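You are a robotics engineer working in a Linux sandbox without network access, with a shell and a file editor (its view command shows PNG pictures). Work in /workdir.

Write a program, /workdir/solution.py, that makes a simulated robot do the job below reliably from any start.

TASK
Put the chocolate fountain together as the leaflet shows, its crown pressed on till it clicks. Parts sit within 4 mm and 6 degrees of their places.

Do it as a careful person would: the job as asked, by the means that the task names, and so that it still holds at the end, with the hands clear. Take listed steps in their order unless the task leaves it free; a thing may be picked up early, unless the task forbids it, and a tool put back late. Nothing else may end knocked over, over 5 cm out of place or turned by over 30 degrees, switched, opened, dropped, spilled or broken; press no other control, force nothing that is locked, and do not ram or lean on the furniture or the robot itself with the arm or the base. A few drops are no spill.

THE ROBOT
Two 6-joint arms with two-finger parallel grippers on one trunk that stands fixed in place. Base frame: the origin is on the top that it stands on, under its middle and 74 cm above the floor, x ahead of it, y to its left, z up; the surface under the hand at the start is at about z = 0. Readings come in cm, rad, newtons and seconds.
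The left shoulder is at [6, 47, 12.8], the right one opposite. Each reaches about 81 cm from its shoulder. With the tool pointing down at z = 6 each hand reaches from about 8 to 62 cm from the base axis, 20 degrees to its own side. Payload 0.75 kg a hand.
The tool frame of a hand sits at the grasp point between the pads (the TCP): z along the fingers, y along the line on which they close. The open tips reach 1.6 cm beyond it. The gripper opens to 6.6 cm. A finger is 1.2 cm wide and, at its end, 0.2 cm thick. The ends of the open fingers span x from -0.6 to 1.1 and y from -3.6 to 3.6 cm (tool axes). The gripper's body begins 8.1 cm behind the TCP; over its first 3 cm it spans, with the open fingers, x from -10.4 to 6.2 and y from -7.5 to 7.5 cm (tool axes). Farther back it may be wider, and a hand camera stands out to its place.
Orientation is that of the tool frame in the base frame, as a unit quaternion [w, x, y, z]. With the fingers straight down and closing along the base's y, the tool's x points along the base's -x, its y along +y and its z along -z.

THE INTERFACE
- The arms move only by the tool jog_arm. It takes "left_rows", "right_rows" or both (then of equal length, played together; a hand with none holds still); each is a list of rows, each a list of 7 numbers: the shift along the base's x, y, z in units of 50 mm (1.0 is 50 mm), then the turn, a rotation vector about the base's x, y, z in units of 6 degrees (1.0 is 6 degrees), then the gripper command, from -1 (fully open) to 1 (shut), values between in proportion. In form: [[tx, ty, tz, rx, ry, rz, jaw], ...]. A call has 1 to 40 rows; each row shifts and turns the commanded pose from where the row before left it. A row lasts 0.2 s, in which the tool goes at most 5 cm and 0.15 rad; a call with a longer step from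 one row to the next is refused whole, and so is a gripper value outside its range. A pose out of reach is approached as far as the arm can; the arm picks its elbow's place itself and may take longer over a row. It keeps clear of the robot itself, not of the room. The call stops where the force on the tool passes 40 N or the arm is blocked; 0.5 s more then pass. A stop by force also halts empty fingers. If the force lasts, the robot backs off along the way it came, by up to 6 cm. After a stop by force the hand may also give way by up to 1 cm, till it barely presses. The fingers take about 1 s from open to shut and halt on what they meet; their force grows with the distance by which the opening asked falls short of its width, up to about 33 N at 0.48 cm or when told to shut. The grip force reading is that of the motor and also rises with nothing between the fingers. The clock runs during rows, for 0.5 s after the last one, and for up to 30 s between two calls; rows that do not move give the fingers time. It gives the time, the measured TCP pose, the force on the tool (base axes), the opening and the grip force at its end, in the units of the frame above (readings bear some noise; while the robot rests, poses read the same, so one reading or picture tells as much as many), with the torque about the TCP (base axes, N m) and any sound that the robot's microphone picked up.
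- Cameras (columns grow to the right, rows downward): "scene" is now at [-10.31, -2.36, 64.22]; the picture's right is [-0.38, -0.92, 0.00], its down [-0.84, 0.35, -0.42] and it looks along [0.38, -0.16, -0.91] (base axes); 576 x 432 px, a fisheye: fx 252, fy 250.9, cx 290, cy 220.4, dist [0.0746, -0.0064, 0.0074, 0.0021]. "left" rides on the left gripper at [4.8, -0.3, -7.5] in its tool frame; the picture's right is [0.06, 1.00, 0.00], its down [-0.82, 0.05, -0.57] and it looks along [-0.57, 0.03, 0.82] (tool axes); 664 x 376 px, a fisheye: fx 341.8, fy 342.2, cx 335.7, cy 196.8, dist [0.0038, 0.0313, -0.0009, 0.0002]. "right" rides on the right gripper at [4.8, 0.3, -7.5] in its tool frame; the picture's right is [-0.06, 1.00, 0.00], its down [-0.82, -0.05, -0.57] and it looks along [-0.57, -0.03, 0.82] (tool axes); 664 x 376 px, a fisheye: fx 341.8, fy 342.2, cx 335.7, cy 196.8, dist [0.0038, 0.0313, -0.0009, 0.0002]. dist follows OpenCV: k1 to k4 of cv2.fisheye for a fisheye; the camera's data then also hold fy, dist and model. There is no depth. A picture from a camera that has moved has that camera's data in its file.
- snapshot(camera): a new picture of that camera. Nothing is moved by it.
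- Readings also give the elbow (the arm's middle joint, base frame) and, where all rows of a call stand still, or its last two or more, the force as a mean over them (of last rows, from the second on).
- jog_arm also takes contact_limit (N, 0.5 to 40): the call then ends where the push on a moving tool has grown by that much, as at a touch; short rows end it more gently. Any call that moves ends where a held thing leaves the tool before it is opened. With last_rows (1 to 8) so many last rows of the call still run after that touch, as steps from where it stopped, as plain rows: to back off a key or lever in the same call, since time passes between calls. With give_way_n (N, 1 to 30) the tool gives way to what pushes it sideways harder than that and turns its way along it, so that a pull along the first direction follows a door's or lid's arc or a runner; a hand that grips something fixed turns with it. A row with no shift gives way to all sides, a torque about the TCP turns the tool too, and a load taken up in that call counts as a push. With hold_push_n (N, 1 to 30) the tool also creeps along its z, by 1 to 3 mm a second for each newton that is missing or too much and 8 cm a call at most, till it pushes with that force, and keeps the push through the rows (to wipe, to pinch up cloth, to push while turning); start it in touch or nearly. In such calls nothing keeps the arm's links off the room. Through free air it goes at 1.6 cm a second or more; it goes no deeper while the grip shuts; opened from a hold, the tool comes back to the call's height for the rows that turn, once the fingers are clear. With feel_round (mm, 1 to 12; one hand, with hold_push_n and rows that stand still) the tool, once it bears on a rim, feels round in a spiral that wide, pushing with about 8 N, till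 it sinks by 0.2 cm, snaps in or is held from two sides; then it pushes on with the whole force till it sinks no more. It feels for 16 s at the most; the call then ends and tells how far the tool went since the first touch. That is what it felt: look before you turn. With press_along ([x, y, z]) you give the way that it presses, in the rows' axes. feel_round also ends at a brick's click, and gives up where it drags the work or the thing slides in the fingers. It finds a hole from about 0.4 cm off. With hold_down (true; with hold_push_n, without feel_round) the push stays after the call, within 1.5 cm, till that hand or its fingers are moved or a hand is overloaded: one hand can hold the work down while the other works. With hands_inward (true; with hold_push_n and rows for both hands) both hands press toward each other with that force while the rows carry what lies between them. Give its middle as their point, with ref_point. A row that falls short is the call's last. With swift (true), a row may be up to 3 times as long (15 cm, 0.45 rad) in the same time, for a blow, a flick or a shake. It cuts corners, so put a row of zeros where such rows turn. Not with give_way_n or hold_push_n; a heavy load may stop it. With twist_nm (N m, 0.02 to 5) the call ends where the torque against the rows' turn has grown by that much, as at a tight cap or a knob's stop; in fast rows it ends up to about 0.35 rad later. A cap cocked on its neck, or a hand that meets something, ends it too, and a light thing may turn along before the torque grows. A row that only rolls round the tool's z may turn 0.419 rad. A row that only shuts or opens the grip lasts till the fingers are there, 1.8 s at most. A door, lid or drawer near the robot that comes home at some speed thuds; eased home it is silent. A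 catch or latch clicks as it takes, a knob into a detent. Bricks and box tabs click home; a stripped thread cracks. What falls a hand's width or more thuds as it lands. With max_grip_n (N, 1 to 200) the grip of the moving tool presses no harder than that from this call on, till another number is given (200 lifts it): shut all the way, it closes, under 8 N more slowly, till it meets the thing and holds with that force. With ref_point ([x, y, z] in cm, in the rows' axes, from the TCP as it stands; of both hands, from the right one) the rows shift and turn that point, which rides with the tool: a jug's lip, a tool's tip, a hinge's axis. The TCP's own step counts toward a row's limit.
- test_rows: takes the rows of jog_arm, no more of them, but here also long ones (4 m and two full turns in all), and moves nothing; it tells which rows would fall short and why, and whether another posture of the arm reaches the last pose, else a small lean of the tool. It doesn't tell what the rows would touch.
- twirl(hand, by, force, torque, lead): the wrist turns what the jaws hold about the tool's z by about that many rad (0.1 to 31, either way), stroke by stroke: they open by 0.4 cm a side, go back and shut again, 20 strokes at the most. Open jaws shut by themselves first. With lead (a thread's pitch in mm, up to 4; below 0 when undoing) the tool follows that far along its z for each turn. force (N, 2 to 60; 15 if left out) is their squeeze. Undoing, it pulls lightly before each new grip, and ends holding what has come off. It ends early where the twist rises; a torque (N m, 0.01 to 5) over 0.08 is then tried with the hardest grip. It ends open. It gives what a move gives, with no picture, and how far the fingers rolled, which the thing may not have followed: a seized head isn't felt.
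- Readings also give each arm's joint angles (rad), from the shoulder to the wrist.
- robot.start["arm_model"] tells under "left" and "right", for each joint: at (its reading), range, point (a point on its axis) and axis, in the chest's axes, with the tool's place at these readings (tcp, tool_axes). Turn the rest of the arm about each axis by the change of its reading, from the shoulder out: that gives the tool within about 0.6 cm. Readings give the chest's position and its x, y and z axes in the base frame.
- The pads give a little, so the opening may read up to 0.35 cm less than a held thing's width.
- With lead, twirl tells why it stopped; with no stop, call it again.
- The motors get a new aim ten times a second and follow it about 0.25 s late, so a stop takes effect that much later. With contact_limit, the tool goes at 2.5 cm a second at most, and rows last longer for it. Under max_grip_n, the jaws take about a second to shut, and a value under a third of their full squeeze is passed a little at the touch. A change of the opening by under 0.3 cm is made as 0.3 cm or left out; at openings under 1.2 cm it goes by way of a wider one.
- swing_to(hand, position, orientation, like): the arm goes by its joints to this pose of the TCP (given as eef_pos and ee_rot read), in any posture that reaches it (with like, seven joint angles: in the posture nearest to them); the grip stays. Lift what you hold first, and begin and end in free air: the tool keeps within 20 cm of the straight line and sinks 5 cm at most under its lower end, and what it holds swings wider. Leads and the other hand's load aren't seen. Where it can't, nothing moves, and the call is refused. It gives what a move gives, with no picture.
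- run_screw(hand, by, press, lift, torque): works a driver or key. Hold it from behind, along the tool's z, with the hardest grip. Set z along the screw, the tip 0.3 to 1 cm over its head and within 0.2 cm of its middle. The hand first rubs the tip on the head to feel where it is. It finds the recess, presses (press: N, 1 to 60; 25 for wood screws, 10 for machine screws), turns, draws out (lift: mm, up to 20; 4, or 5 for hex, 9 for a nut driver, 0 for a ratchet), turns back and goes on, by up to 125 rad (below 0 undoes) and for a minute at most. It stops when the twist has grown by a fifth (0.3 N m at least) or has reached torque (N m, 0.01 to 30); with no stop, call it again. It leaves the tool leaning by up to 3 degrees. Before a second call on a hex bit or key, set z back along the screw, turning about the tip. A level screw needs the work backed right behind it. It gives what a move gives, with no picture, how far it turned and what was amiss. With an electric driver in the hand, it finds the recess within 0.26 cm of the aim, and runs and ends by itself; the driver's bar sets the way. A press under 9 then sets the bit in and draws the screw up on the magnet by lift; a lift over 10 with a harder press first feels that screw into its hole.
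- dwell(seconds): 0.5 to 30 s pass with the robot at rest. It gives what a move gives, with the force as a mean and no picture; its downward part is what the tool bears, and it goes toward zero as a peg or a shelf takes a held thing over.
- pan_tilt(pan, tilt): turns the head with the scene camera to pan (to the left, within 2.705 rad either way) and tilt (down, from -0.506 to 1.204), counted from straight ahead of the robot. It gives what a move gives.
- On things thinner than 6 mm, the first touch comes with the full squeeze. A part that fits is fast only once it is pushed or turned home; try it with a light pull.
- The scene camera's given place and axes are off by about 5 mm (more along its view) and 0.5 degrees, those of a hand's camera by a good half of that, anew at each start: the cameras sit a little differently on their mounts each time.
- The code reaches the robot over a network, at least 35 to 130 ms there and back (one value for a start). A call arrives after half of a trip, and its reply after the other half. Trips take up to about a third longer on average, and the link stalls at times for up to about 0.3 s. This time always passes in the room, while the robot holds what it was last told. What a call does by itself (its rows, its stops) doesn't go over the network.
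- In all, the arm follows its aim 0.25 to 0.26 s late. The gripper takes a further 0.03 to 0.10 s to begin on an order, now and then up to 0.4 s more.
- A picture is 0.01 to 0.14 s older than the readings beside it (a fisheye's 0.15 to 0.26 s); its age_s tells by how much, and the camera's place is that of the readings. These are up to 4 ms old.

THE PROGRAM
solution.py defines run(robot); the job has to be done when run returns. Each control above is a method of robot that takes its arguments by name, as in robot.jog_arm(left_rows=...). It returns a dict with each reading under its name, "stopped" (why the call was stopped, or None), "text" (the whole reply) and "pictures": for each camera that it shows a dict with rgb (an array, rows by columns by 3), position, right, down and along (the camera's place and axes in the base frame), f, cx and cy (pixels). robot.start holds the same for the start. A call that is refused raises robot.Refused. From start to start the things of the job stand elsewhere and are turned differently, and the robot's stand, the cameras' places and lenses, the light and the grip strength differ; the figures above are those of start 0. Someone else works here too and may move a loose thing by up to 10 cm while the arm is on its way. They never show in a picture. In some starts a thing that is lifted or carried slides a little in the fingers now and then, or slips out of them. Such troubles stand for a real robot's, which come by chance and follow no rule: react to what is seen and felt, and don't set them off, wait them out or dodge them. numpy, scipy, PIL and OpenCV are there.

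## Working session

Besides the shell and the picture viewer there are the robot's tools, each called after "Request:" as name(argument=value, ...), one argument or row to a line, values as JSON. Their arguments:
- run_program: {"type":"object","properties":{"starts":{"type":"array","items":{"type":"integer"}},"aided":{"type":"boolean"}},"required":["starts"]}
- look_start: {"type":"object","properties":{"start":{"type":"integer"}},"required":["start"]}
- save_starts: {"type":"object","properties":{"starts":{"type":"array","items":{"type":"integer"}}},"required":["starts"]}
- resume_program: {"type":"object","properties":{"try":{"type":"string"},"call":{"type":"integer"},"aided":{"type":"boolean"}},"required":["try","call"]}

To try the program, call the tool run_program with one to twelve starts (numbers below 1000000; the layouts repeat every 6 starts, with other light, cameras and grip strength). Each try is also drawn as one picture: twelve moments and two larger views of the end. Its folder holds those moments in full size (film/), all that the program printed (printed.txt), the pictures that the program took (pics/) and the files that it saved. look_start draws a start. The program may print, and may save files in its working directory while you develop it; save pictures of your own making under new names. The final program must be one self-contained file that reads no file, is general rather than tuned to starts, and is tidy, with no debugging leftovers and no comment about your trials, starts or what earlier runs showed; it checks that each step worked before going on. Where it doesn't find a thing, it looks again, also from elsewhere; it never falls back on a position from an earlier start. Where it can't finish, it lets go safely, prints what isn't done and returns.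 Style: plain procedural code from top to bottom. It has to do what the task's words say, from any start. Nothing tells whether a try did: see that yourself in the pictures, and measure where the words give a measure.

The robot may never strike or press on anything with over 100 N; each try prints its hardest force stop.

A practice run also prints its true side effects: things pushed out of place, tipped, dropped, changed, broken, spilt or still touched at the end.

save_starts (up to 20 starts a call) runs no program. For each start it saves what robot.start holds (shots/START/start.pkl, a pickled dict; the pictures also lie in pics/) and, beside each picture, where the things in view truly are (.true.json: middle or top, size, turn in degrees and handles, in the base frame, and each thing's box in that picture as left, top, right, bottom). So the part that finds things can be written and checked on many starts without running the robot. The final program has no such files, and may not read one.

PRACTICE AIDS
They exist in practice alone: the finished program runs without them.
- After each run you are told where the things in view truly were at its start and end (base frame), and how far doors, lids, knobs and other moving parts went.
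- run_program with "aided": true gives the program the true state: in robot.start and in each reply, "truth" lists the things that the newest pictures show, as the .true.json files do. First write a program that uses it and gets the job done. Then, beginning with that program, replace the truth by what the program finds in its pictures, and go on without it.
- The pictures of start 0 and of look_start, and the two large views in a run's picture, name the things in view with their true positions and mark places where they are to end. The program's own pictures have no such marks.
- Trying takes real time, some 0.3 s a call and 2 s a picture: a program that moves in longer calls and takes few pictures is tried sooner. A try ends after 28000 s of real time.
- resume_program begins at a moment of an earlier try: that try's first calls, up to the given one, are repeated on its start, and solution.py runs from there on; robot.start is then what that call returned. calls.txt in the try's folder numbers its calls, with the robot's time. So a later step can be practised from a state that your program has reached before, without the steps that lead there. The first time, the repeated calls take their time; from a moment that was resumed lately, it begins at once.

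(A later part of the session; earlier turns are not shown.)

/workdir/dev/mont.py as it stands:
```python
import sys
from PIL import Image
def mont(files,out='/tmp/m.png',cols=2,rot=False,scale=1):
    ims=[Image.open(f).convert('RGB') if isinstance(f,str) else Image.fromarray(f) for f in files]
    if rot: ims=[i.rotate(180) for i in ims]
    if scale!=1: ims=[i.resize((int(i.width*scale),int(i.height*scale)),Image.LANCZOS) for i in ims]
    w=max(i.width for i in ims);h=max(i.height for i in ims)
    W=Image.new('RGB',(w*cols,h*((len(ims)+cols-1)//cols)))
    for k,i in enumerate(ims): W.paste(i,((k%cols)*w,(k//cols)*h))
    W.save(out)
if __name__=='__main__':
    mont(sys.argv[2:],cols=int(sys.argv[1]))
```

```bash
cd /workdir/dev; cat src/c_move.py src/d_find.py
```

```text
# ---------------------------------------------------------------- room to move
# A body is an upright ring (x, y, bottom, top, inner radius, outer radius) with a padding all round.

def balls(centres, radii):
    centres = np.asarray(centres, float)
    return np.column_stack([centres, centres[:, 2], 0 * centres[:, :2], np.broadcast_to(radii, len(centres))])


def part_bodies(name, frame):
    rings = np.array(SHAPES[name]["solid"], float)
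    middles = place(frame, rings[:, :2].mean(axis=1)[:, None] * [0, 0, 1])
    return np.column_stack([middles[:, :2], frame[2, 3] + rings[:, :2], rings[:, 2:], np.zeros(len(rings))])


def hand_bodies(hand, tool):
    """Balls that cover the arm from the elbow on; the first six are the fingers."""
    half = W.read[hand + "_opening"] / 2
    own = np.array([(x, sign * (half + y), z, radius) for x, y, z, radius in FINGER_BALLS for sign in (-1, 1)] + HAND_BALLS)
    wrist, elbow = place(tool, [0, 0, -20]), forward(hand, inverse(hand, tool))[1]
    return np.vstack([balls(place(tool, own[:, :3]), own[:, 3]), balls(np.linspace(wrist, elbow, 7)[1:], 3)])


def obstacles(hand, names):
    bodies = [hand_bodies(other(hand), hand_pose(other(hand))), ROBOT_BODIES, *W.furniture.values()]
    return np.vstack(bodies + [part_bodies(name, part_pose(name)) for name in names])


def gap(moving, fixed):
    apart = length(moving[:, None, :2] - fixed[:, :2])
    across = np.maximum(apart - fixed[:, 5], fixed[:, 4] - apart) - moving[:, None, 5]
    upward = np.maximum(moving[:, None, 2] - fixed[:, 3], fixed[:, 2] - moving[:, None, 3])
    return (np.hypot(across.clip(0), upward.clip(0)) - moving[:, None, 6] - fixed[:, 6]).min(initial=99)


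def room(hand, tools, near=()):
    """The free space round the arm and its load at each pose. Fingers and load may touch the parts in `near`."""
    standing = W.known - {name for name, (holder, _) in W.held.items() if holder == hand}
    everything, far = obstacles(hand, standing), obstacles(hand, standing - set(near))
    loads = {name: np.linalg.inv(hand_pose(hand)) @ part_pose(name) for name in W.known - standing}
    result = []
    for tool in tools:
        bodies = hand_bodies(hand, tool)
        front = np.vstack([bodies[:6]] + [part_bodies(name, tool @ frame) * [1, 1, 1, 1, 0, 1, 1] for name, frame in loads.items()])
        lowest = bodies[6:] if near else np.vstack([front, bodies])
        result.append(min(gap(front, far), gap(bodies[6:], everything), (lowest[:, 2] - lowest[:, 6]).min()))
    return np.array(result)


def slack(hand, tool):
    """How far the joints are from their limits, in rad."""
    q = inverse(hand, tool) - joint_error(hand, W.x)
    q[0] *= -side(hand)
    return min((q - JOINT_LOW).min(), (JOINT_HIGH - q).min())


def spread_out(keys, step):
    """Poses along the straight lines through the keys. Each key comes twice, so that the arm catches up."""
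    poses = [keys[0]]
    for start, end in zip(keys, keys[1:]):
        shift, spin = end[:3, 3] - start[:3, 3], turn_vector(end[:3, :3] @ start[:3, :3].T)
        count = int(np.ceil(max(length(shift), 30 * length(spin)) / step - 1e-6))
        poses += [pose(start[:3, 3] + shift * k / count, turn(spin * k / count) @ start[:3, :3]) for k in range(1, count + 1)]
        poses += [end] * (count > 0)
    return poses


def ways(hand, goal):
    """Yields key poses of clear ways to the goal: up, across (perhaps by a stop on the way) and down."""
    start = hand_pose(hand)
    least = min(0, slack(hand, start) - 0.02)
    halfway = turn(turn_vector(goal[:3, :3] @ start[:3, :3].T) / 2) @ start[:3, :3]
    middle = (start[:2, 3] + goal[:2, 3]) / 2
    stops = [[], [(start[:2, 3], goal[:3, :3])], [(goal[:2, 3], start[:3, :3])]]
    stops += [[(middle + shift, halfway)] for shift in ([8, 0], [-8, 0], [0, 10 * side(hand)], [12, 12 * side(hand)])]
    heights = np.arange(max(start[2, 3], goal[2, 3]), 50, 4)
    routes = [[start, goal]] + [
        [start, raised(start, min(rise, height - start[2, 3]))]
        + [pose([*xy, height], rotation) for xy, rotation in [*stop, (goal[:2, 3], goal[:3, :3])]] + [goal]
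        for rise in (50, 5) for stop in stops for height in heights]
    tight = []
    for keys in routes:
        poses = spread_out(keys, 2.5)
        if all(slack(hand, tool) > least for tool in poses):
            space = room(hand, poses)
            ends = [space[k].clip(0) + 0.3 * length(np.array(poses)[:, :3, 3] - poses[k][:3, 3]) for k in (0, -1)]
            spare = (space - np.minimum(3, np.minimum(*ends))).min()
            if spare > -0.05:
                yield keys
            elif spare > -2 and space.min() > min(0.3, space[0] - 0.05):
                tight.append((-spare, len(tight), keys))
    yield from (keys for *_, keys in sorted(tight))


# ---------------------------------------------------------------- moving

def motor_joints(hand, tools):
    return np.array([inverse(hand, tool) - joint_error(hand, W.x) for tool in tools])


def rows_along(hand, joints):
    poses = [forward(hand, q)[0] for q in joints]
    return [[*((end[:3, 3] - start[:3, 3]) / 5).tolist(),
             *(turn_vector(end[:3, :3] @ start[:3, :3].T) / (6 * DEG)).tolist(), W.jaw[hand]]
            for start, end in zip(poses, poses[1:])]


def play(hand, rows, **options):
    for first in range(0, len(rows), 40):
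        reply = note(W.robot.jog_arm(**{hand + "_rows": rows[first:first + 40]}, **options))
        if reply["stopped"]:
            raise Trouble(f"the {hand} arm was stopped: {reply['stopped']}")


def follow(hand, keys, step=None):
    joints = motor_joints(hand, spread_out([hand_pose(hand), *keys], step or (2.5 if loaded(hand) else 4)))
    for change in np.diff(joints, axis=0):
        W.lag[hand] = np.clip(W.lag[hand] + change, -DEAD_BAND, DEAD_BAND)
    play(hand, rows_along(hand, joints))


def shift_by(hand, shift, step=None):
    follow(hand, [pose(shift) @ hand_pose(hand)], step)


def set_jaw(hand, jaw):
    W.jaw[hand] = float(jaw)
    play(hand, [[0, 0, 0, 0, 0, 0, W.jaw[hand]]] * 2)


def verdict(hand, keys):
    try:
        return W.robot.test_rows(**{hand + "_rows": rows_along(hand, motor_joints(hand, keys))})["text"]
    except W.robot.Refused:
        return ""


def clear_way(hand, poses, near, margin):
    """A way to the first pose, if the arm can go on through the others and keeps a margin from the robot's body."""
    for keys in itertools.islice(ways(hand, poses[0]), 2):
        text = verdict(hand, keys + poses[1:])
        if "every row is in reach" in text:
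            around = [pose(margin * np.array(shift)) @ tool for tool in poses for shift in ([1, 0, -1], [0, 1, -1], [-1, 0, -1], [0, -1, -1])]
            return None if near and margin and "body" in verdict(hand, keys + around) else keys
        if "no clear posture" in text:
            break
    return None


def go_best(hand, options, near=()):
    """Of the options (cost, poses), goes to the first pose of the best one whose poses are all clear and in reach."""
    rated = []
    for cost, poses in options:
        spare = min(slack(hand, tool) for tool in poses)
        space = room(hand, spread_out(poses, 3), near).min() if spare > 0 else 0
        if space > 0.2:
            rated.append((cost - min(space, 3) - 5 * min(spare, 0.3), len(rated), poses))
    for margin in (1.2, 0):
        failed = []
        for *_, poses in sorted(rated):
            if len(failed) < 20 and all(angle_between(poses[0], tool) > 10 * margin for tool in failed):
                keys = clear_way(hand, poses, near, margin)
                if keys:
                    log('go', hand, poses[0][:3, 3], 'heading %.0f lean %.0f' % (heading_of(poses[0]), np.degrees(np.arccos(-poses[0][2, 2]))), 'room %.1f slack %.2f' % (room(hand, poses, near).min(), min(slack(hand, p) for p in poses)), 'keys', len(keys), 'top %.0f' % max(k[2, 3] for k in keys), 'way room %.1f' % room(hand, spread_out(keys, 2)).min(), 'margin', margin, 'failed', len(failed))  #dev
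                    follow(hand, keys[1:])
                    return poses
                failed.append(poses[0])
    raise Trouble(f"the {hand} hand finds no clear way")


def park(hand):
    """Takes the hand to its side of the table. A load stays upright."""
    now, aside = hand_pose(hand), PARK * [1, side(hand), 1]
    if length(now[:2, 3] - aside[:2]) > 5:
        if loaded(hand):
            rotations = [turn([0, 0, (180 + turned - heading_of(now)) * DEG]) @ now[:3, :3] for turned in (0, -30, 30)]
        else:
            rotations = [attitude(180, lean) for lean in (0, 20)]
        go_best(hand, [(rank, [pose(aside, rotation)]) for rank, rotation in enumerate(rotations)])


def view_from(hand, point, distance, lean, heading):
    """Points the hand's camera at a point, as nearly from this distance and in this attitude as there is room for."""
    options = []
    for farther, leaning, turned in itertools.product((0, 5, 10), (0, -10, 10, 20), range(-60, 61, 15)):
        rotation = attitude(heading + turned, lean + leaning)
        camera = pose([0, 0, 0], rotation) @ W.mount[hand]
        tool = pose(point - place(camera, [0, 0, distance + farther]), rotation)
        options.append((farther / 4 + abs(leaning) / 8 + abs(turned) / 20, [tool]))
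    go_best(hand, options)


def miss(hand, goal, point):
    """How far a point of the tool is from its goal, and the turn that is missing."""
    now = hand_pose(hand)
    return place(goal, point) - place(now, point), turn_vector(goal[:3, :3] @ now[:3, :3].T)


def steer(hand, point, shift):
    """Shifts a point of the tool finely.

    The arm takes turns only in coarse steps, so its aim is just shifted. A joint stands still while its aim
    crosses its dead band; the shift is the one that moves the point best for all that."""
    q, lag = W.joints[hand], W.lag[hand]
    true = q + joint_error(hand, W.x)
    per_shift = np.array([inverse(hand, pose(way) @ read_pose(hand)) - q for way in 1e-4 * np.eye(3)]) / 1e-4
    levers = np.array([place(forward(hand, true + way)[0] - hand_pose(hand), point) for way in 1e-4 * np.eye(6)]) / 1e-4
    aims = shift + TRIAL_SHIFTS
    changes = aims @ per_shift
    moves = (lag + changes - np.clip(lag + changes, -DEAD_BAND, DEAD_BAND)) @ levers
    best = np.argmin(length((moves - shift) * [1, 1, 0.4]) ** 2 + 0.005 * length(TRIAL_SHIFTS) ** 2)
    count = 1 + int(length(aims[best]) / 0.8)
    play(hand, [[*(aims[best] / 5 / count).tolist(), 0, 0, 0, W.jaw[hand]]] * count)
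    W.lag[hand] = np.clip(lag + changes[best] - (W.joints[hand] - q), -DEAD_BAND, DEAD_BAND)


def descend(hand, goal, point, stride, within=9.0, upright=True):
    """Goes down to the goal in steps, steering a point of the tool to within a distance of the line above it.

    With `upright` the tool's turn is put right too. Gives False, with the pressure taken off, if something is in the way."""
    owed, free = 0, W.read[hand + "_contact_force"][2] + 5
    for count in range(90):
        shift, spin = miss(hand, goal, point)
        log('   down', shift, np.degrees(spin), 'owed %.2f' % owed, 'F', W.read[hand + '_contact_force'])  #dev
        if W.read[hand + "_contact_force"][2] > free + 8 or owed > 1:
            break
        if upright and count < 4 and length(spin) > 0.9 * DEG:
            now = hand_pose(hand)
            rotation = turn(0.8 * spin) @ now[:3, :3]
            follow(hand, [pose(place(now, point) + shift * [0.8, 0.8, 0.1] - rotation @ point, rotation)], 1.5)
            continue
        drop = np.clip(-0.8 * shift[2], 0.15, stride if owed < 0.4 else 0.25)
        if shift[2] > -0.1:
            if length(shift[:2]) < within:
                return True
            drop, within = -0.5 * shift[2] * (abs(shift[2] - 0.12) > 0.12), 1.15 * within
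        elif owed < 0.4 and length(shift[:2]) > 0.5 - 0.1 * shift[2]:
            drop = 0.1
        steer(hand, point, np.array([*(0.7 * (owed < 0.4) * shift[:2]), -drop]))
        moved = miss(hand, goal, point)[0][2] - shift[2]
        owed = max(0, owed + drop - moved)
        if moved > 0.6 * drop:
            owed, free = 0.5 * owed, (free + W.read[hand + "_contact_force"][2]) / 2
    steer(hand, point, np.array([0, 0, 0.5 * owed]))
    return False

# ---------------------------------------------------------------- finding things on the table

CELL = 0.25
GRID = np.stack(np.meshgrid(np.arange(-20, 62, CELL), np.arange(-56, 56, CELL), indexing="ij"), axis=-1)


def plainness(view):
    """1 where the picture is grey or white, as the parts are, and 0 where it is tinted like the table."""
    rgb = cv2.GaussianBlur(view.picture["rgb"].astype(np.float32), (0, 0), 0.8) + 4
    tint = (rgb[..., 0] - rgb[..., 2]) / rgb.sum(axis=2)
    table = np.array(list(itertools.product(np.arange(2, 42.0), np.arange(-35, 35.0), [0])))
    pixels = project(view.picture, camera_pose(view, W.x), table)
    pixels = pixels[((pixels > 0) & (pixels < tint.shape[::-1])).all(axis=1)]
    usual = np.percentile(sample(tint, pixels), 75) if len(pixels) else 0
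    return np.clip(1.3 - 1.5 * tint / max(0.05, usual), 0, 1).astype(np.float32)


def table_scores(view, names):
    """For each part a map of how well it would match the picture, standing at each cell of the table."""
    camera = camera_pose(view, W.x)

    def flat(image, height):
        points = np.dstack([GRID, np.full(GRID.shape[:2], height)])
        pixels = project(view.picture, camera, points).astype(np.float32)
        return cv2.remap(image, pixels[..., 0], pixels[..., 1], cv2.INTER_LINEAR)

    def offsets(radius):
        span = CELL * np.arange(-int(radius / CELL) - 2, int(radius / CELL) + 3)
        return np.stack(np.meshgrid(span, span, indexing="ij"), axis=-1)

    def band(image, height, inner, outer):
        distance = length(offsets(outer))
        kernel = ((distance >= inner) & (distance <= outer)).astype(np.float32)
        return cv2.filter2D(flat(image, height), -1, kernel / kernel.sum())

    def rim(radius, height, sign):
        slope = np.stack(np.gradient(flat(view.grey, height)), axis=-1)
        slope /= np.hypot(length(slope), 10)[..., None]
        out = offsets(radius)
        ring = np.exp(-0.5 * ((length(out) - radius) / 0.15) ** 2)
        kernel = -sign * out / radius * (ring / ring.sum())[..., None]
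        return sum(cv2.filter2D(slope[..., k], -1, kernel[..., k]) for k in (0, 1))

    plain = plainness(view)
    light = plain * np.clip((view.grey - 50) / 50, 0, 1)
    dark = np.clip((75 - view.grey) / 35, 0, 1)
    scores = {}
    for name in names:
        rims, outer = SHAPES[name]["rims"], footprint(name)
        if name == "base" and "basin" in W.built:
            terms = [rim(9.62, home("basin") + 3.4, 1) * 1.5, band(light, home("basin") + 2.5, 7.5, 9)]
        elif name == "base":
            terms = [rim(*rims[0][:3]), band(light, 7, 2.5, 6), band(dark, 8.2, 0, 1)]
        elif name == "basin":
            terms = [rim(*rims[0][:3]), rim(*rims[1][:3]), band(light, 2, 3, 8.5)]
        elif name == "column":
            terms = [rim(*rims[1][:3]), band(dark, 16.6, 0, 1), band(light, 16.6, 1.3, 1.6),
                     1 - np.mean([band(light, height, 2.9, 3.9) for height in (4, 10)], axis=0),
                     np.mean([rim(radius - 0.3, height, -1) + rim(radius, height, 1) for radius, height, *_ in rims[2:]], axis=0) * 3]
        elif name == "auger":
            core = [band(light, height, 0, 0.4) for height in np.arange(5, 18.6, 1.5)]
            around = np.mean([band(light, height, 2, 3) for height in (5, 9, 13, 17)], axis=0)
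            ends = 1 - (band(light, 21, 0, 0.5) + band(plain, 1, 1.5, 3)) / 2
            terms = [np.mean(core, axis=0), np.min(core, axis=0), 1.3 - 1.5 * around, ends]
        elif name == "crown":
            terms = [rim(*rims[0][:3]), rim(*rims[1][:3]), band(light, 2.2, 1.6, 2.5), 1 - band(light, 2, 3.2, 4.2)]
        else:
            terms = [rim(*rims[0][:3]), band(light, 1.5, outer - 2.2, outer - 1.2), band(light, 2.5, 2.6, outer - 1.2),
                     1 - band(light, 0, outer + 0.4, outer + 1.4)]
        scores[name] = np.mean(terms, axis=0) - 0.3 * (1 - np.min(terms, axis=0)) + 0.1
    return scores


def stand(name, xy, spread):
    set_part(name, [*xy, AUGER_FOOT * (name == "auger")], spread, 0.02, 0.2)


def find(view, names, reach):
    """Looks for these parts on the table, within `reach` of where they last were. Gives those that don't show."""
    scores, missing, before = table_scores(view, names), [], set(W.known)
    W.known -= set(names)
    for name in (name for name in SEARCH_ORDER if name in names):
        score, x, cov = scores[name], W.x.copy(), W.cov.copy()
        shown = "basin" if name == "base" and "basin" in W.built else name
        score[length(GRID - spot(name)[:2]) > reach] = 0
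        for found in W.known - set(W.held) - set(W.built[1:]):
            score[length(GRID - spot(found)[:2]) < 0.9 * (footprint(name) + footprint(found))] = 0
        for _ in range(4):
            xy = GRID.reshape(-1, 2)[score.argmax()]
            if score.max() < LEAST_SCORE.get(name, 0.6):
                break
            stand(name, xy, 1.2)
            if name == "auger" and view.camera == "scene" or update(view, [shown], only=True):
                log('found', name, spot(name), 'score %.2f' % score.max())  #dev
                break
            W.known.remove(name)
            score[length(GRID - xy) < 2] = 0
        if name not in W.known:
            W.x, W.cov = x, cov
            missing.append(name)
        elif name == "auger":
            W.furniture["holder"] = np.array([[*spot(name)[:2], *HOLDER, 0]])
    W.known |= before
    return missing


def find_leaflet(view):
    """The leaflet stands like a tent. Its front is pale, with the table before it and beside it."""
    width, depth, height = LEAFLET

    def front(across, up):
        across, up = (grid.ravel() for grid in np.meshgrid(across, up))
        return np.column_stack([depth / 2 * (up / height - 1), across, up])

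    across, ends = np.linspace(-0.47, 0.47, 12) * width, np.array([-1, 1]) * width / 2
    inside = np.vstack([front(across, [0.8, 8, height - 1]), front(0.96 * ends, [2, 4, 6, 9])])
    outside = np.vstack([front(across, [-1]), front(1.05 * ends, [1, 3, 5])])
    plain = plainness(view)
    pale, camera = plain * np.clip((view.grey - 50) / 50, 0, 1), camera_pose(view, W.x)
    middles = np.array(list(itertools.product(np.arange(30, 65.0), np.arange(-50, 50, 1.5), [0])))
    best = (0, None)
    for yaw in np.arange(-40, 41, 2.5) * DEG:
        rotation = turn([0, 0, yaw])
        score = sum(sample(image, project(view.picture, camera, middles[:, None] + points @ rotation.T)).mean(axis=1)
                    for image, points in ((pale, inside), (1 - plain, outside))) / 2
        best = max(best, (score.max(), pose(middles[score.argmax()], rotation)), key=lambda one: one[0])
    log('leaflet %.2f' % best[0], best[1][:2, 3], np.degrees(turn_vector(best[1][:3, :3]))[2])  #dev
    if best[0] > 0.65:
        face = front(np.linspace(*ends, 15), np.linspace(0.5, height, 10))
        W.furniture["leaflet"] = balls(place(best[1], np.vstack([face, face * [-1, 1, 1]])), 1.2)


def search(names):
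    """Finds lost parts with the head's camera, turned if need be, and then with the hands' cameras.

    Other parts that don't show in their places are looked for near these."""
    for pan, reach in ((0, 16 if W.built else 99), (0.5, 99), (-0.5, 99)):
        note(W.robot.pan_tilt(pan=pan, tilt=1.2))
        view = take_view("scene")
        seen = set(update(view))
        seen |= {"auger", *W.held, *W.built[0 if seen & set(W.built) else 1:]}
        if pan == 0:
            find(view, W.known - seen, 13)
        names = find(view, names, reach)
        if "leaflet" not in W.furniture:
            find_leaflet(view)
        if not names and "leaflet" in W.furniture:
            return
    for hand, (x, y) in itertools.product(HANDS, ((10, 25), (28, 20), (15, 5))):
        if names and not loaded(hand):
            with contextlib.suppress(Trouble):
                view_from(hand, np.array([x, y * side(hand), 0]), 42, 30, 180 + 30 * side(hand))
                view = take_view(hand)
                update(view)
                names = find(view, names, 99)
            park(hand)
    if names:
        raise Trouble("not found: " + ", ".join(names))


def calibrate(hand):
    """Views of the parts from several sides show the errors of the joints and of the camera's mount."""
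    own = sorted(set(STEPS) - {"auger"}, key=lambda name: -side(hand) * spot(name)[1])
    views = [("base", 36, 30, 45), ("base", 28, 55, 70), (own[1], 30, 20, 0), (own[0], 28, 45, 20), ("base", 26, 20, 25)]
    good = 0
    for name, distance, lean, turned in views + views[::-1]:
        with contextlib.suppress(Trouble):
            view_from(hand, spot(name) + [0, 0, 4], distance, lean, 180 + turned * side(hand))
            good += len(look(hand, name, fingers=good < 2)) > 1
        if good == len(views):
            return
    raise Trouble(f"the {hand} camera doesn't show the parts")
```

```bash
cd /workdir/dev; cat src/e_job.py src/z_dev.py; cat mk.py ed.py lg.sh
```

```text
# ---------------------------------------------------------------- taking a part

def grip_pose(name, rotation):
    return pose(place(part_pose(name), [0, 0, STEPS[name].grip]) - rotation @ GRIP_POINT, rotation)


def can_fit(name, lean):
    """Whether the hand reaches the part's place with this lean."""
    step = STEPS[name]
    return any(all(slack(W.hand, pose(spot(step.onto) + [0, 0, height + step.grip], attitude(heading, lean))) > 0.03
                   for height in (step.clear + 1.5, step.seat)) for heading in range(0, 360, 8))


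def holds(name):
    return -0.6 < W.read[W.hand + "_opening"] - STEPS[name].width < 0.35


def see(hand, name):
    """Looks till the part shows, allowing more each time for its having shifted. Gives the view."""
    for _ in range(3):
        view = take_view(hand)
        view.seen = update(view, [name])
        if name in view.seen:
            return view
        loosen_load(name, 2) if name in W.held else loosen("base" if name in W.built else name, 0.4, 0, 0)
    raise Trouble(f"the {name} is not where it should be")


def pick(name):
    step, hand = STEPS[name], W.hand
    options = []
    for rank, lean in enumerate(lean for lean in step.leans if can_fit(name, lean)):
        for heading in range(0, 360, 8):
            tool = grip_pose(name, attitude(heading, lean))
            again = sum(angle_between(tool, before) < 12 for before in W.tried)
            options.append((0.7 * rank + again + abs(heading - 180 - 30 * side(hand)) / 90, [raised(tool, 7), tool]))
    rotation = go_best(hand, options, near=[name])[1][:3, :3]
    W.tried.append(rotation)
    for spread, height, stride, within in ((0.4, 2.8, 1.8, 0.25), (0.1, 0, 0.8, 0.15)):
        loosen(name, spread, 0, 0)
        see(hand, name)
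        if not descend(hand, raised(grip_pose(name, rotation), height), GRIP_POINT, stride, within):
            raise Trouble(f"something is in the way of the fingers at the {name}")
    W.source = part_pose(name)
    set_jaw(hand, 1)
    log('gripped', W.read[hand + '_opening'], W.read[hand + '_finger_force'], miss(hand, grip_pose(name, rotation), GRIP_POINT))  #dev
    if not holds(name):
        raise Trouble(f"the fingers missed the {name}")
    gripped = part_pose(name) @ pose([0, 0, step.grip], turn([0, 0, heading_of(hand_pose(hand)) * DEG]))
    W.held[name] = hand, np.linalg.inv(hand_pose(hand)) @ gripped
    set_part(name, [0, 0, 0], 0.15, 0.1, 1)
    shift_by(hand, [0, 0, 4.5], 0.8)
    if not holds(name):
        raise Trouble(f"the {name} has slipped out")
    loosen_load(name, 1)
    see(hand, name)


# ---------------------------------------------------------------- fitting a part

def carrying(name, heading, height):
    """The tool's pose that holds the part upright, this high on the axis of the part that it goes onto."""
    step = STEPS[name]
    tool = np.linalg.inv(part_pose(name)) @ hand_pose(W.hand)
    target = place(part_pose(step.onto), [0, 0, height])
    return pose(target, turn([0, 0, (heading - heading_of(tool)) * DEG])) @ tool


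def height_over(name):
    return spot(name)[2] - spot(STEPS[name].onto)[2]


def lower(name, heading, height, stride, within=9.0, upright=False):
    """Lowers the part to this height, steering that point of it which is in the close fit."""
    step = STEPS[name]
    lead = step.grip if "tier" in name or name == "auger" and height < 10 else 0
    point = place(np.linalg.inv(hand_pose(W.hand)) @ part_pose(name), [0, 0, lead])
    return descend(W.hand, carrying(name, heading, height), point, stride, within, upright)


def post_watch(name):
    """The other hand's camera watches from the side where the part's own hand can't see it go in."""
    step = STEPS[name]
    helper = other(W.hand)
    view_from(helper, place(part_pose(step.onto), [0, 0, step.gates[0] + 2]), 19, 85, 180 + 35 * side(helper))
    loosen_stack(1.5)
    return see(helper, step.onto)


def loosen_stack(amount):
    loosen("base", 0.1 * amount, 0.05 * amount, 0)
    for name in set(W.built) & {"column", "auger"}:
        loosen(name, 0.03, 0, 0)


def check_load(name, backdrop, amount):
    """Measures anew how the part sits in the fingers, since it may have slid, and where it is to go.

    Tells whether the base or a part on it showed."""
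    step = STEPS[name]
    if not holds(name):
        raise Trouble(f"the {name} has slipped out")
    loosen_load(name, amount)
    loosen_stack(amount)
    seen = []
    if backdrop:
        view = take_view(backdrop.camera)
        seen += update(view, [step.onto])
        if not update(against(view, backdrop), [name], only=True):
            loosen_load(name, 3)
            update(against(view, backdrop), [name], only=True)
    if name != "auger":
        seen += see(W.hand, name).seen
    return bool(set(seen) & set(W.built))


def pass_gate(name, heading, gate, backdrop):
    step = STEPS[name]
    for attempt in range(4):
        if lower(name, heading, gate + 1.3, 1.2, 0.15, attempt > 0):
            check_load(name, backdrop, 0.4)
            if (lower(name, heading, gate + 0.35, 0.4, 0.08)
                    and lower(name, heading, max(gate - 0.8, step.seat + 0.5), 0.3)):
                return
        log('caught', height_over(name))  #dev
        shift_by(W.hand, [0, 0, 2.5], 0.6)
        check_load(name, backdrop, 1)
    raise Trouble(f"the {name} doesn't go in")


def set_down(name, heading):
    """Lowers the part onto its seat. The auger stays a little short of it, since the fingers would meet the column."""
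    step = STEPS[name]
    seat = step.seat + 0.45 * (name == "auger")
    for _ in range(3):
        if height_over(name) < seat + 1 or lower(name, heading, seat + 0.7, 1.2):
            lower(name, heading, seat - 0.05, 0.35)
        log('lowered', height_over(name))  #dev
        if height_over(name) < seat + 0.5 and holds(name):
            return
        shift_by(W.hand, [0, 0, 1.5], 0.6)
        if name != "auger":
            check_load(name, None, 1)
    raise Trouble(f"the {name} sticks on the way down")


def press_crown():
    """Presses a little harder each time, till the click is heard."""
    for force in (15, 20, 24, 28, 30):
        if not W.clicked and height_over("crown") > STEPS["crown"].seat - 0.8:
            play(W.hand, [[0, 0, 0, 0, 0, 0, 1.0]] * 8, hold_push_n=force, press_along=[0, 0, -1])
            log('press', force, height_over('crown'), W.read['right_contact_force'], W.clicked)  #dev
    if not W.clicked:
        raise Trouble("the crown hasn't clicked")


def let_go(name):
    hand = W.hand
    del W.held[name]
    W.built.append(name)
    set_part(name, [0, 0, 0], 0.04, 0.1, 0.3 if name == "auger" else 0.1)
    set_jaw(hand, -1)
    shift_by(hand, [0, 0, 6], 1)
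    loosen_stack(1)
    look(hand, name) if "tier" in name else see(hand, name)


def put(name, base_checked):
    step, hand = STEPS[name], W.hand
    backdrop = post_watch(name) if "sides" in SHAPES[name] else None
    options = [(abs(heading - 180 - 65 * side(hand)) / 40, [carrying(name, heading, step.clear + 1.5), carrying(name, heading, step.seat)])
               for heading in range(0, 360, 8)]
    heading = heading_of(go_best(hand, options, near=W.built)[0])
    lower(name, heading, step.clear, 0.8, 0.2, True)
    if not check_load(name, backdrop, 1) and not base_checked:
        raise Trouble("the base is not where it should be")
    lower(name, heading, step.clear - 0.5, 0.8, 0.2, True)
    W.clicked = False
    for gate in step.gates:
        pass_gate(name, heading, gate, backdrop)
    set_down(name, heading)
    if name == "crown":
        press_crown()
    let_go(name)


def recover(name):
    """Takes the hands out of the way and looks where the parts are now."""
    if not (name in W.held and holds(name)):
        last = spot(name)
        W.held.pop(name, None)
        W.built = [fitted for fitted in W.built if fitted != name]
        stand(name, last[:2], 2)
        W.known.remove(name)
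        set_jaw(W.hand, -1)
        shift_by(W.hand, [0, 0, 6], 1.5)
    elif length(spot(name)[:2] - spot("base")[:2]) < 3:
        shift_by(W.hand, [0, 0, max(0.5, STEPS[name].clear + 1.5 - height_over(name))], 1)
    for hand in (W.hand, other(W.hand)):
        park(hand)
    search({name} - W.known)


def fit(name):
    W.tried = []
    for attempt in range(5):
        try:
            if name not in W.held:
                W.hand = HANDS[int(spot(name)[1] < 0)]
                park(other(W.hand))
                pick(name)
            put(name, attempt > 0)
            return
        except Trouble as trouble:
            print(f"{name}: {trouble}")
            log('TROUBLE', trouble)  #dev
            recover(name)
    raise Trouble(f"the {name} could not be fitted")


def put_back(name):
    """Stands a held part where it came from."""
    tool = np.linalg.inv(part_pose(name)) @ hand_pose(W.hand)
    goals = [W.source @ pose([0, 0, 0], turn([0, 0, turned * DEG])) @ tool for turned in range(0, 360, 10)]
    goal = go_best(W.hand, [(0, [raised(goal, 5), raised(goal, 3)]) for goal in goals])[0]
    descend(W.hand, raised(goal, -5), place(np.linalg.inv(tool), [0, 0, 0]), 0.6)
    del W.held[name]
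    stand(name, W.source[:2, 3], 1)
    set_jaw(W.hand, -1)
    shift_by(W.hand, [0, 0, 6], 1)


def clear_view():
    """Lifts both hands and takes them to the sides, out of the head camera's view of the table."""
    for hand in HANDS:
        start = hand_pose(hand)
        follow(hand, [raised(start, max(0, PARK[2] - start[2, 3])), pose(PARK * [1, side(hand), 1], attitude(180, 0))])


def prepare():
    clear_view()
    search(list(SHAPES))
    for hand in HANDS[::-1]:
        park(other(hand))
        calibrate(hand)
    W.built.append("base")


def run(robot):
    begin(robot)
    try:
        prepare()
        for name in STEPS:
            if name in W.built: continue  #dev
            dev_checkpoint(name)  #dev
            fit(name)
        print("The fountain is put together, and its crown has clicked.")
    except (Trouble, robot.Refused) as trouble:
        print(f"Stopped: {trouble}. Not fitted: {', '.join(name for name in STEPS if name not in W.built)}.")
        for name in list(W.held):
            with contextlib.suppress(Trouble, robot.Refused):
                put_back(name)
    for hand in HANDS:
        with contextlib.suppress(Trouble, robot.Refused):
            park(hand)


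# ================= development only
import pickle, traceback, os
np.set_printoptions(precision=2, suppress=True, linewidth=200)
TN = {'base': 'fountain base', 'basin': 'fountain basin', 'column': 'fountain column', 'crown': 'fountain crown'}
D = SimpleNamespace(calls=0, truth={}, views=[], out=open('log.txt', 'w'), wall={}, t0=time.monotonic(), last=None)
RESUME = None
def log(*a):
    print(D.calls, *[round(v, 2) if isinstance(v, float) else v for v in a], file=D.out, flush=True)
class Proxy:
    def __init__(s, robot): s.r = robot; s.start = robot.start; s.Refused = robot.Refused
    def __getattr__(s, k):
        def call(**kw):
            D.calls += 1
            t0 = time.monotonic()
            try: r = getattr(s.r, k)(**kw)
            except s.r.Refused as e:
                log('REFUSED', k, e); raise
            key = k + ('1' if k == 'jog_arm' and len(kw.get('left_rows') or kw.get('right_rows')) < 4 else '')
            D.wall.setdefault(key, []).append(time.monotonic() - t0)
            if k == 'snapshot': D.truth = {o['name']: o for o in r.get('truth', [])}
            odd = [l for l in r.get('text', '').split('\n') if any(w in l for w in ('out of reach', 'sound', 'heard', 'click', 'thud', 'short', 'left the'))]
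            if r.get('stopped') or odd: log('  !!', k, r.get('stopped'), str(odd)[:300])
            return r
        return call
def dev_state():
    return pickle.loads(pickle.dumps({k: ({a: b for a, b in v.items() if a != 'pictures'} if k == 'read' else v) for k, v in vars(W).items() if k != 'robot'}))
_take = take_view
def take_view(camera):
    v = _take(camera); D.last = dev_state(); return v
def true_origin(name):
    o = D.truth.get(TN.get(name, name))
    if o: return np.array([*o['centre']]), o['tilt']
def dev_view(view, first, seen, names):
    im = view.picture['rgb'].copy(); tag = 'o' if view.outline else ''
    big = cv2.resize(np.dstack([(2 * view.grey).clip(0, 255).astype(np.uint8)] * 3) if tag else im, None, fx=2, fy=2, interpolation=cv2.INTER_CUBIC)
    for n in names:
        e = expected_edges(view, n, W.x)
        if e is None: continue
        for p in project(view.picture, camera_pose(view, W.x), place(frame_of(view, n, W.x), e.points))[::2]:
            cv2.circle(big, tuple((2 * p + 0.5).round().astype(int).tolist()), 1, (0, 255, 0) if n in seen else (255, 0, 0), -1)
    cv2.imwrite('v%04d%s.jpg' % (D.calls, tag), big[..., ::-1], [1, 80])
    pickle.dump(dict(state=D.last, camera=view.camera, first=first, truth=D.truth, picture={**view.picture, 'rgb': cv2.imencode('.png', im)[1]}), open('v%04d.pkl' % D.calls, 'wb'))
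    errs = []
    for n in dict.fromkeys([*first, *['base' for f in first if f in W.held]]):
        t = true_origin(n)
        if t is not None and n in W.known:
            errs.append('%s d=%s tilt %.1f/%s' % (n[:5], place(part_pose(n), [0, 0, SHAPES[n]['solid'][-1][1] / 2]) - t[0], tilt_of(n), t[1]))
    log('look', view.camera + tag, [s[:5] for s in seen], *errs, 'MISSING %s' % [n for n in first if n not in seen] if set(first) - set(seen) else '')
def dev_checkpoint(name):
    log('=====', name, 't=%.0f' % W.read['t'], 'wall %.0f' % (time.monotonic() - D.t0)); pickle.dump((D.calls, dev_state()), open('check_%s.pkl' % name.split()[0], 'wb'))
_prepare = prepare
def prepare():
    if not RESUME: return _prepare()
    D.calls, state = pickle.loads(RESUME); read = W.read; vars(W).update(state)
    if 'left_eef_pos' in read: note(read)
_begin = begin
def begin(robot):
    if not RESUME: return _begin(robot)
    W.robot = robot; W.read = robot.start
_run = run
def run(robot):
    try: _run(Proxy(robot))
    except Exception:
        log(traceback.format_exc()); print(traceback.format_exc()[-600:])
    log('end t=%.0f' % W.read['t'], 'wall %.0f cpu %.0f' % (time.monotonic() - D.t0, time.process_time()), {k: (len(v), round(sum(v))) for k, v in D.wall.items()})
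#!/usr/bin/env python3
"""mk.py dev [checkpoint.pkl] | final"""
import sys,glob,re,pickle
src=''.join(open(f).read() for f in sorted(glob.glob('/workdir/dev/src/[a-y]_*.py')))
if sys.argv[1]=='final':
    src=''.join(l for l in src.splitlines(True) if not l.rstrip().endswith('#dev'))
else:
    src+=open('/workdir/dev/src/z_dev.py').read()
    if len(sys.argv)>2:
        b=open(sys.argv[2],'rb').read(); print('resume at call',pickle.loads(b)[0]); src=src.replace('RESUME = None','RESUME = %r'%b)
compile(src,'solution.py','exec'); open('/workdir/solution.py','w').write(src)
def sub(f,a,b):
    f='/workdir/dev/src/'+{'a':'a_head.py','b':'b_see.py','c':'c_move.py','d':'d_find.py','e':'e_job.py','z':'z_dev.py'}[f]
    s=open(f).read(); assert s.count(a)>=1,(f,a); open(f,'w').write(s.replace(a,b))
#!/bin/bash
# lg.sh run [from to] : log without descents (with them between from and to)
cd /workdir/runs/$1; grep -v '^ ' log.txt | awk -v a=${2:-0} -v b=${3:-0} '!/ down /  || ($1>=a && $1<=b)' | sed -e "s/'//g; s/array//g; s/  */ /g; s/\[ /[/g" | cut -c1-170
```

```bash
cd /workdir/dev; ./lg.sh 025_start0 | tail -30; ls /workdir/runs/025_start0 | head -50 | tr '\n' ' '; cat off.py crop.py
```

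```text
10 look right [finge, base, basin, colum, mediu] base d=[0.13 0.79 0.01] tilt 0.0/0 
11 go right [18.52 -29.39 24.25] heading 180 lean 20 room 10.5 slack 0.35 keys 2 top 24 way room 8.7 margin 1.2 failed 0
13 look right [large, base, mediu, small, crown] large d=[-0.1 0.51 0. ] tilt 0.0/0 
14 go right [10.57 -32.3 22.85] heading 160 lean 45 room 10.4 slack 0.25 keys 2 top 25 way room 10.1 margin 1.2 failed 0
16 look right [small, base, basin, large, mediu] small d=[-0.19 0.51 -0.01] tilt 0.0/0 
17 go right [16.85 2.92 20.99] heading 155 lean 30 room 10.6 slack 0.11 keys 2 top 23 way room 10.5 margin 1.2 failed 0
19 look right [base, basin, crown] base d=[0.04 0.47 0.01] tilt 0.1/0 
20 go right [24. -50. 33.] heading 180 lean 0 room 20.1 slack 0.22 keys 2 top 33 way room 9.9 margin 1.2 failed 0
22 go left [17.03 -1. 30.98] heading 225 lean 30 room 12.8 slack 0.15 keys 2 top 33 way room 12.8 margin 1.2 failed 0
24 look left [finge, base, basin, colum, large, mediu, crown] base d=[0.27 0.4 0.01] tilt 0.1/0 
25 go left [21.26 7.09 22.09] heading 250 lean 55 room 8.5 slack 0.37 keys 2 top 31 way room 8.5 margin 1.2 failed 0
27 look left [finge, base, mediu, crown] base d=[0.04 0.36 0.03] tilt 0.1/0 
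28 go left [29.58 11.74 24.29] heading 180 lean 20 room 5.7 slack 0.26 keys 2 top 24 way room 5.7 margin 1.2 failed 0
30 look left [colum, base, crown] colum d=[-0.25 0.44 0.04] tilt 0.1/0 
31 go left [7.24 25.66 22.87] heading 200 lean 45 room 10.4 slack 0.39 keys 2 top 25 way room 5.8 margin 1.2 failed 0
33 look left [basin, mediu] basin d=[-0.37 0.16 -0. ] tilt 0.1/0 
34 go left [16.59 0.1 21.03] heading 205 lean 30 room 10.1 slack 0.10 keys 2 top 23 way room 9.2 margin 1.2 failed 0
36 look left [base, basin, large, mediu, crown] base d=[-0.29 0.22 0.02] tilt 0.1/0 
36 ===== basin t=50 wall 88
38 go left [4.63 25.26 9.4 ] heading 208 lean 35 room 3.6 slack 0.17 keys 2 top 21 way room 5.9 margin 1.2 failed 0
40 look left [basin] basin d=[-0.53 -0.03 -0.01] tilt 0.1/0 
46 look left [basin] basin d=[-0.53 -0.03 -0.01] tilt 0.1/0 
52 gripped 5.49 32.7 (([-0.01, 0.05, 0. ]), ([-0.01, 0. , -0. ]))
54 look left [basin] basin d=[-0.54 0.04 -0.1 ] tilt 1.1/1 base d=[-0.22 0.18 0.02] tilt 0.1/0 
56 go left [18.36 1.76 15.38] heading 240 lean 34 room 4.0 slack 0.15 keys 4 top 15 way room 3.6 margin 1.2 failed 0
61 look left [basin] basin d=[-0.15 0.19 0.1 ] tilt 0.2/0 base d=[-0.22 0.18 0.02] tilt 0.1/0 
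61 TROUBLE the base is not where it should be
63 go left [4.55 25.13 7.35] heading 210 lean 34 room 3.0 slack 0.15 keys 4 top 18 way room 2.6 margin 1.2 failed 0
78 go left [24. 50. 33.] heading 180 lean 0 room 21.4 slack 0.23 keys 2 top 33 way room 4.4 margin 1.2 failed 0
79 end t=100 wall 166 cpu 14 {jog_arm: (19, 56), pan_tilt: (1, 1), snapshot: (15, 37), test_rows: (17, 14), jog_arm1: (27, 39)}
calls.txt check_basin.pkl film film.png log.txt pics printed.txt solution.py v0004.jpg v0004.pkl v0007.jpg v0007.pkl v0010.jpg v0010.pkl v0013.jpg v0013.pkl v0016.jpg v0016.pkl v0019.jpg v0019.pkl v0024.jpg v0024.pkl v0027.jpg v0027.pkl v0030.jpg v0030.pkl v0033.jpg v0033.pkl v0036.jpg v0036.pkl v0040.jpg v0040.pkl v0046.jpg v0046.pkl v0054.jpg v0054.pkl v0061.jpg v0061.pkl import pickle,json,sys,glob
for f in sorted(glob.glob('/workdir/dev/src/[a-e]_*.py')): exec(open(f).read())
from mont import mont
np.set_printoptions(precision=2, suppress=True, linewidth=200)
time.sleep=lambda s:None
def log(*a): print(*a)
def dev_view(*a): pass
TN={'base':'fountain base','basin':'fountain basin','column':'fountain column','crown':'fountain crown'}
class Fake:
    def __init__(s,start): s.start=start; s.pics=start['pictures']
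    def snapshot(s,camera): return {'pictures':{camera:s.pics[camera]}}
def truth(st,key='centre'): 
    T={o['name']:np.array(o[key]) for o in json.load(open(f'/workdir/shots/{st%6}/pics/000_scene.true.json'))['things']}
    return {n:T[TN.get(n,n)] for n in list(SHAPES)+['leaflet']}
def load(run,n):
    d=pickle.load(open(f'/workdir/runs/{run}/v{n:04d}.pkl','rb'))
    d['picture']['rgb']=cv2.imdecode(d['picture']['rgb'],1)
    vars(W).clear(); vars(W).update(d['state']); W.robot=Fake({'pictures':{d['camera']:d['picture']}})
    x,c=W.x.copy(),W.cov.copy(); v=take_view(d['camera']); W.x,W.cov=x,c
    return v,d
def overlay(v,names,centre=None,half=100,z=4,gam=1):
    im=(255*(v.picture['rgb']/255)**gam).astype(np.uint8); C=camera_pose(v,W.x)
    if centre is None: centre=[332,188]
    centre=np.array(centre,float)
    if len(centre)==3: centre=project(v.picture,C,centre)
    M=np.array([[z,0,-z*(centre[0]-half)],[0,z,-z*(centre[1]-half)]],float)
    big=cv2.warpAffine(im,M,(int(2*half*z),int(2*half*z)),flags=cv2.INTER_CUBIC)
    for n in names:
        e=expected_edges(v,n,W.x)
        if e is None: continue
        for p in project(v.picture,C,place(frame_of(v,n,W.x),e.points))[::2]:
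            cv2.circle(big,tuple((M@[*p,1]).round().astype(int).tolist()),1,(0,255,0) if n==names[0] else (255,0,0),-1)
    return big
def shares(v,names):
    root=np.linalg.cholesky(W.cov+1e-12*np.eye(len(W.x))); return {k:round(s,2) for k,s in fit_edges(v,names,W.x,root)[2].items()}
import sys,cv2,numpy as np
# crop.py run x0 y0 w h cols n n n ...   (in 1x pixels of the overlay pictures)
run=sys.argv[1]; x0,y0,w,h,cols=map(int,sys.argv[2:7]); ims=[]
for n in sys.argv[7:]:
    tag='o' if n.endswith('o') else ''
    im=cv2.imread(f'/workdir/runs/{run}/v{int(n.rstrip("o")):04d}{tag}.jpg')[2*y0:2*(y0+h),2*x0:2*(x0+w)].copy()
    cv2.putText(im,n,(5,20),0,0.7,(0,255,255),2); ims.append(im)
while len(ims)%cols: ims.append(0*ims[0])
cv2.imwrite('/tmp/m.png',np.vstack([np.hstack(ims[k:k+cols]) for k in range(0,len(ims),cols)]))
```

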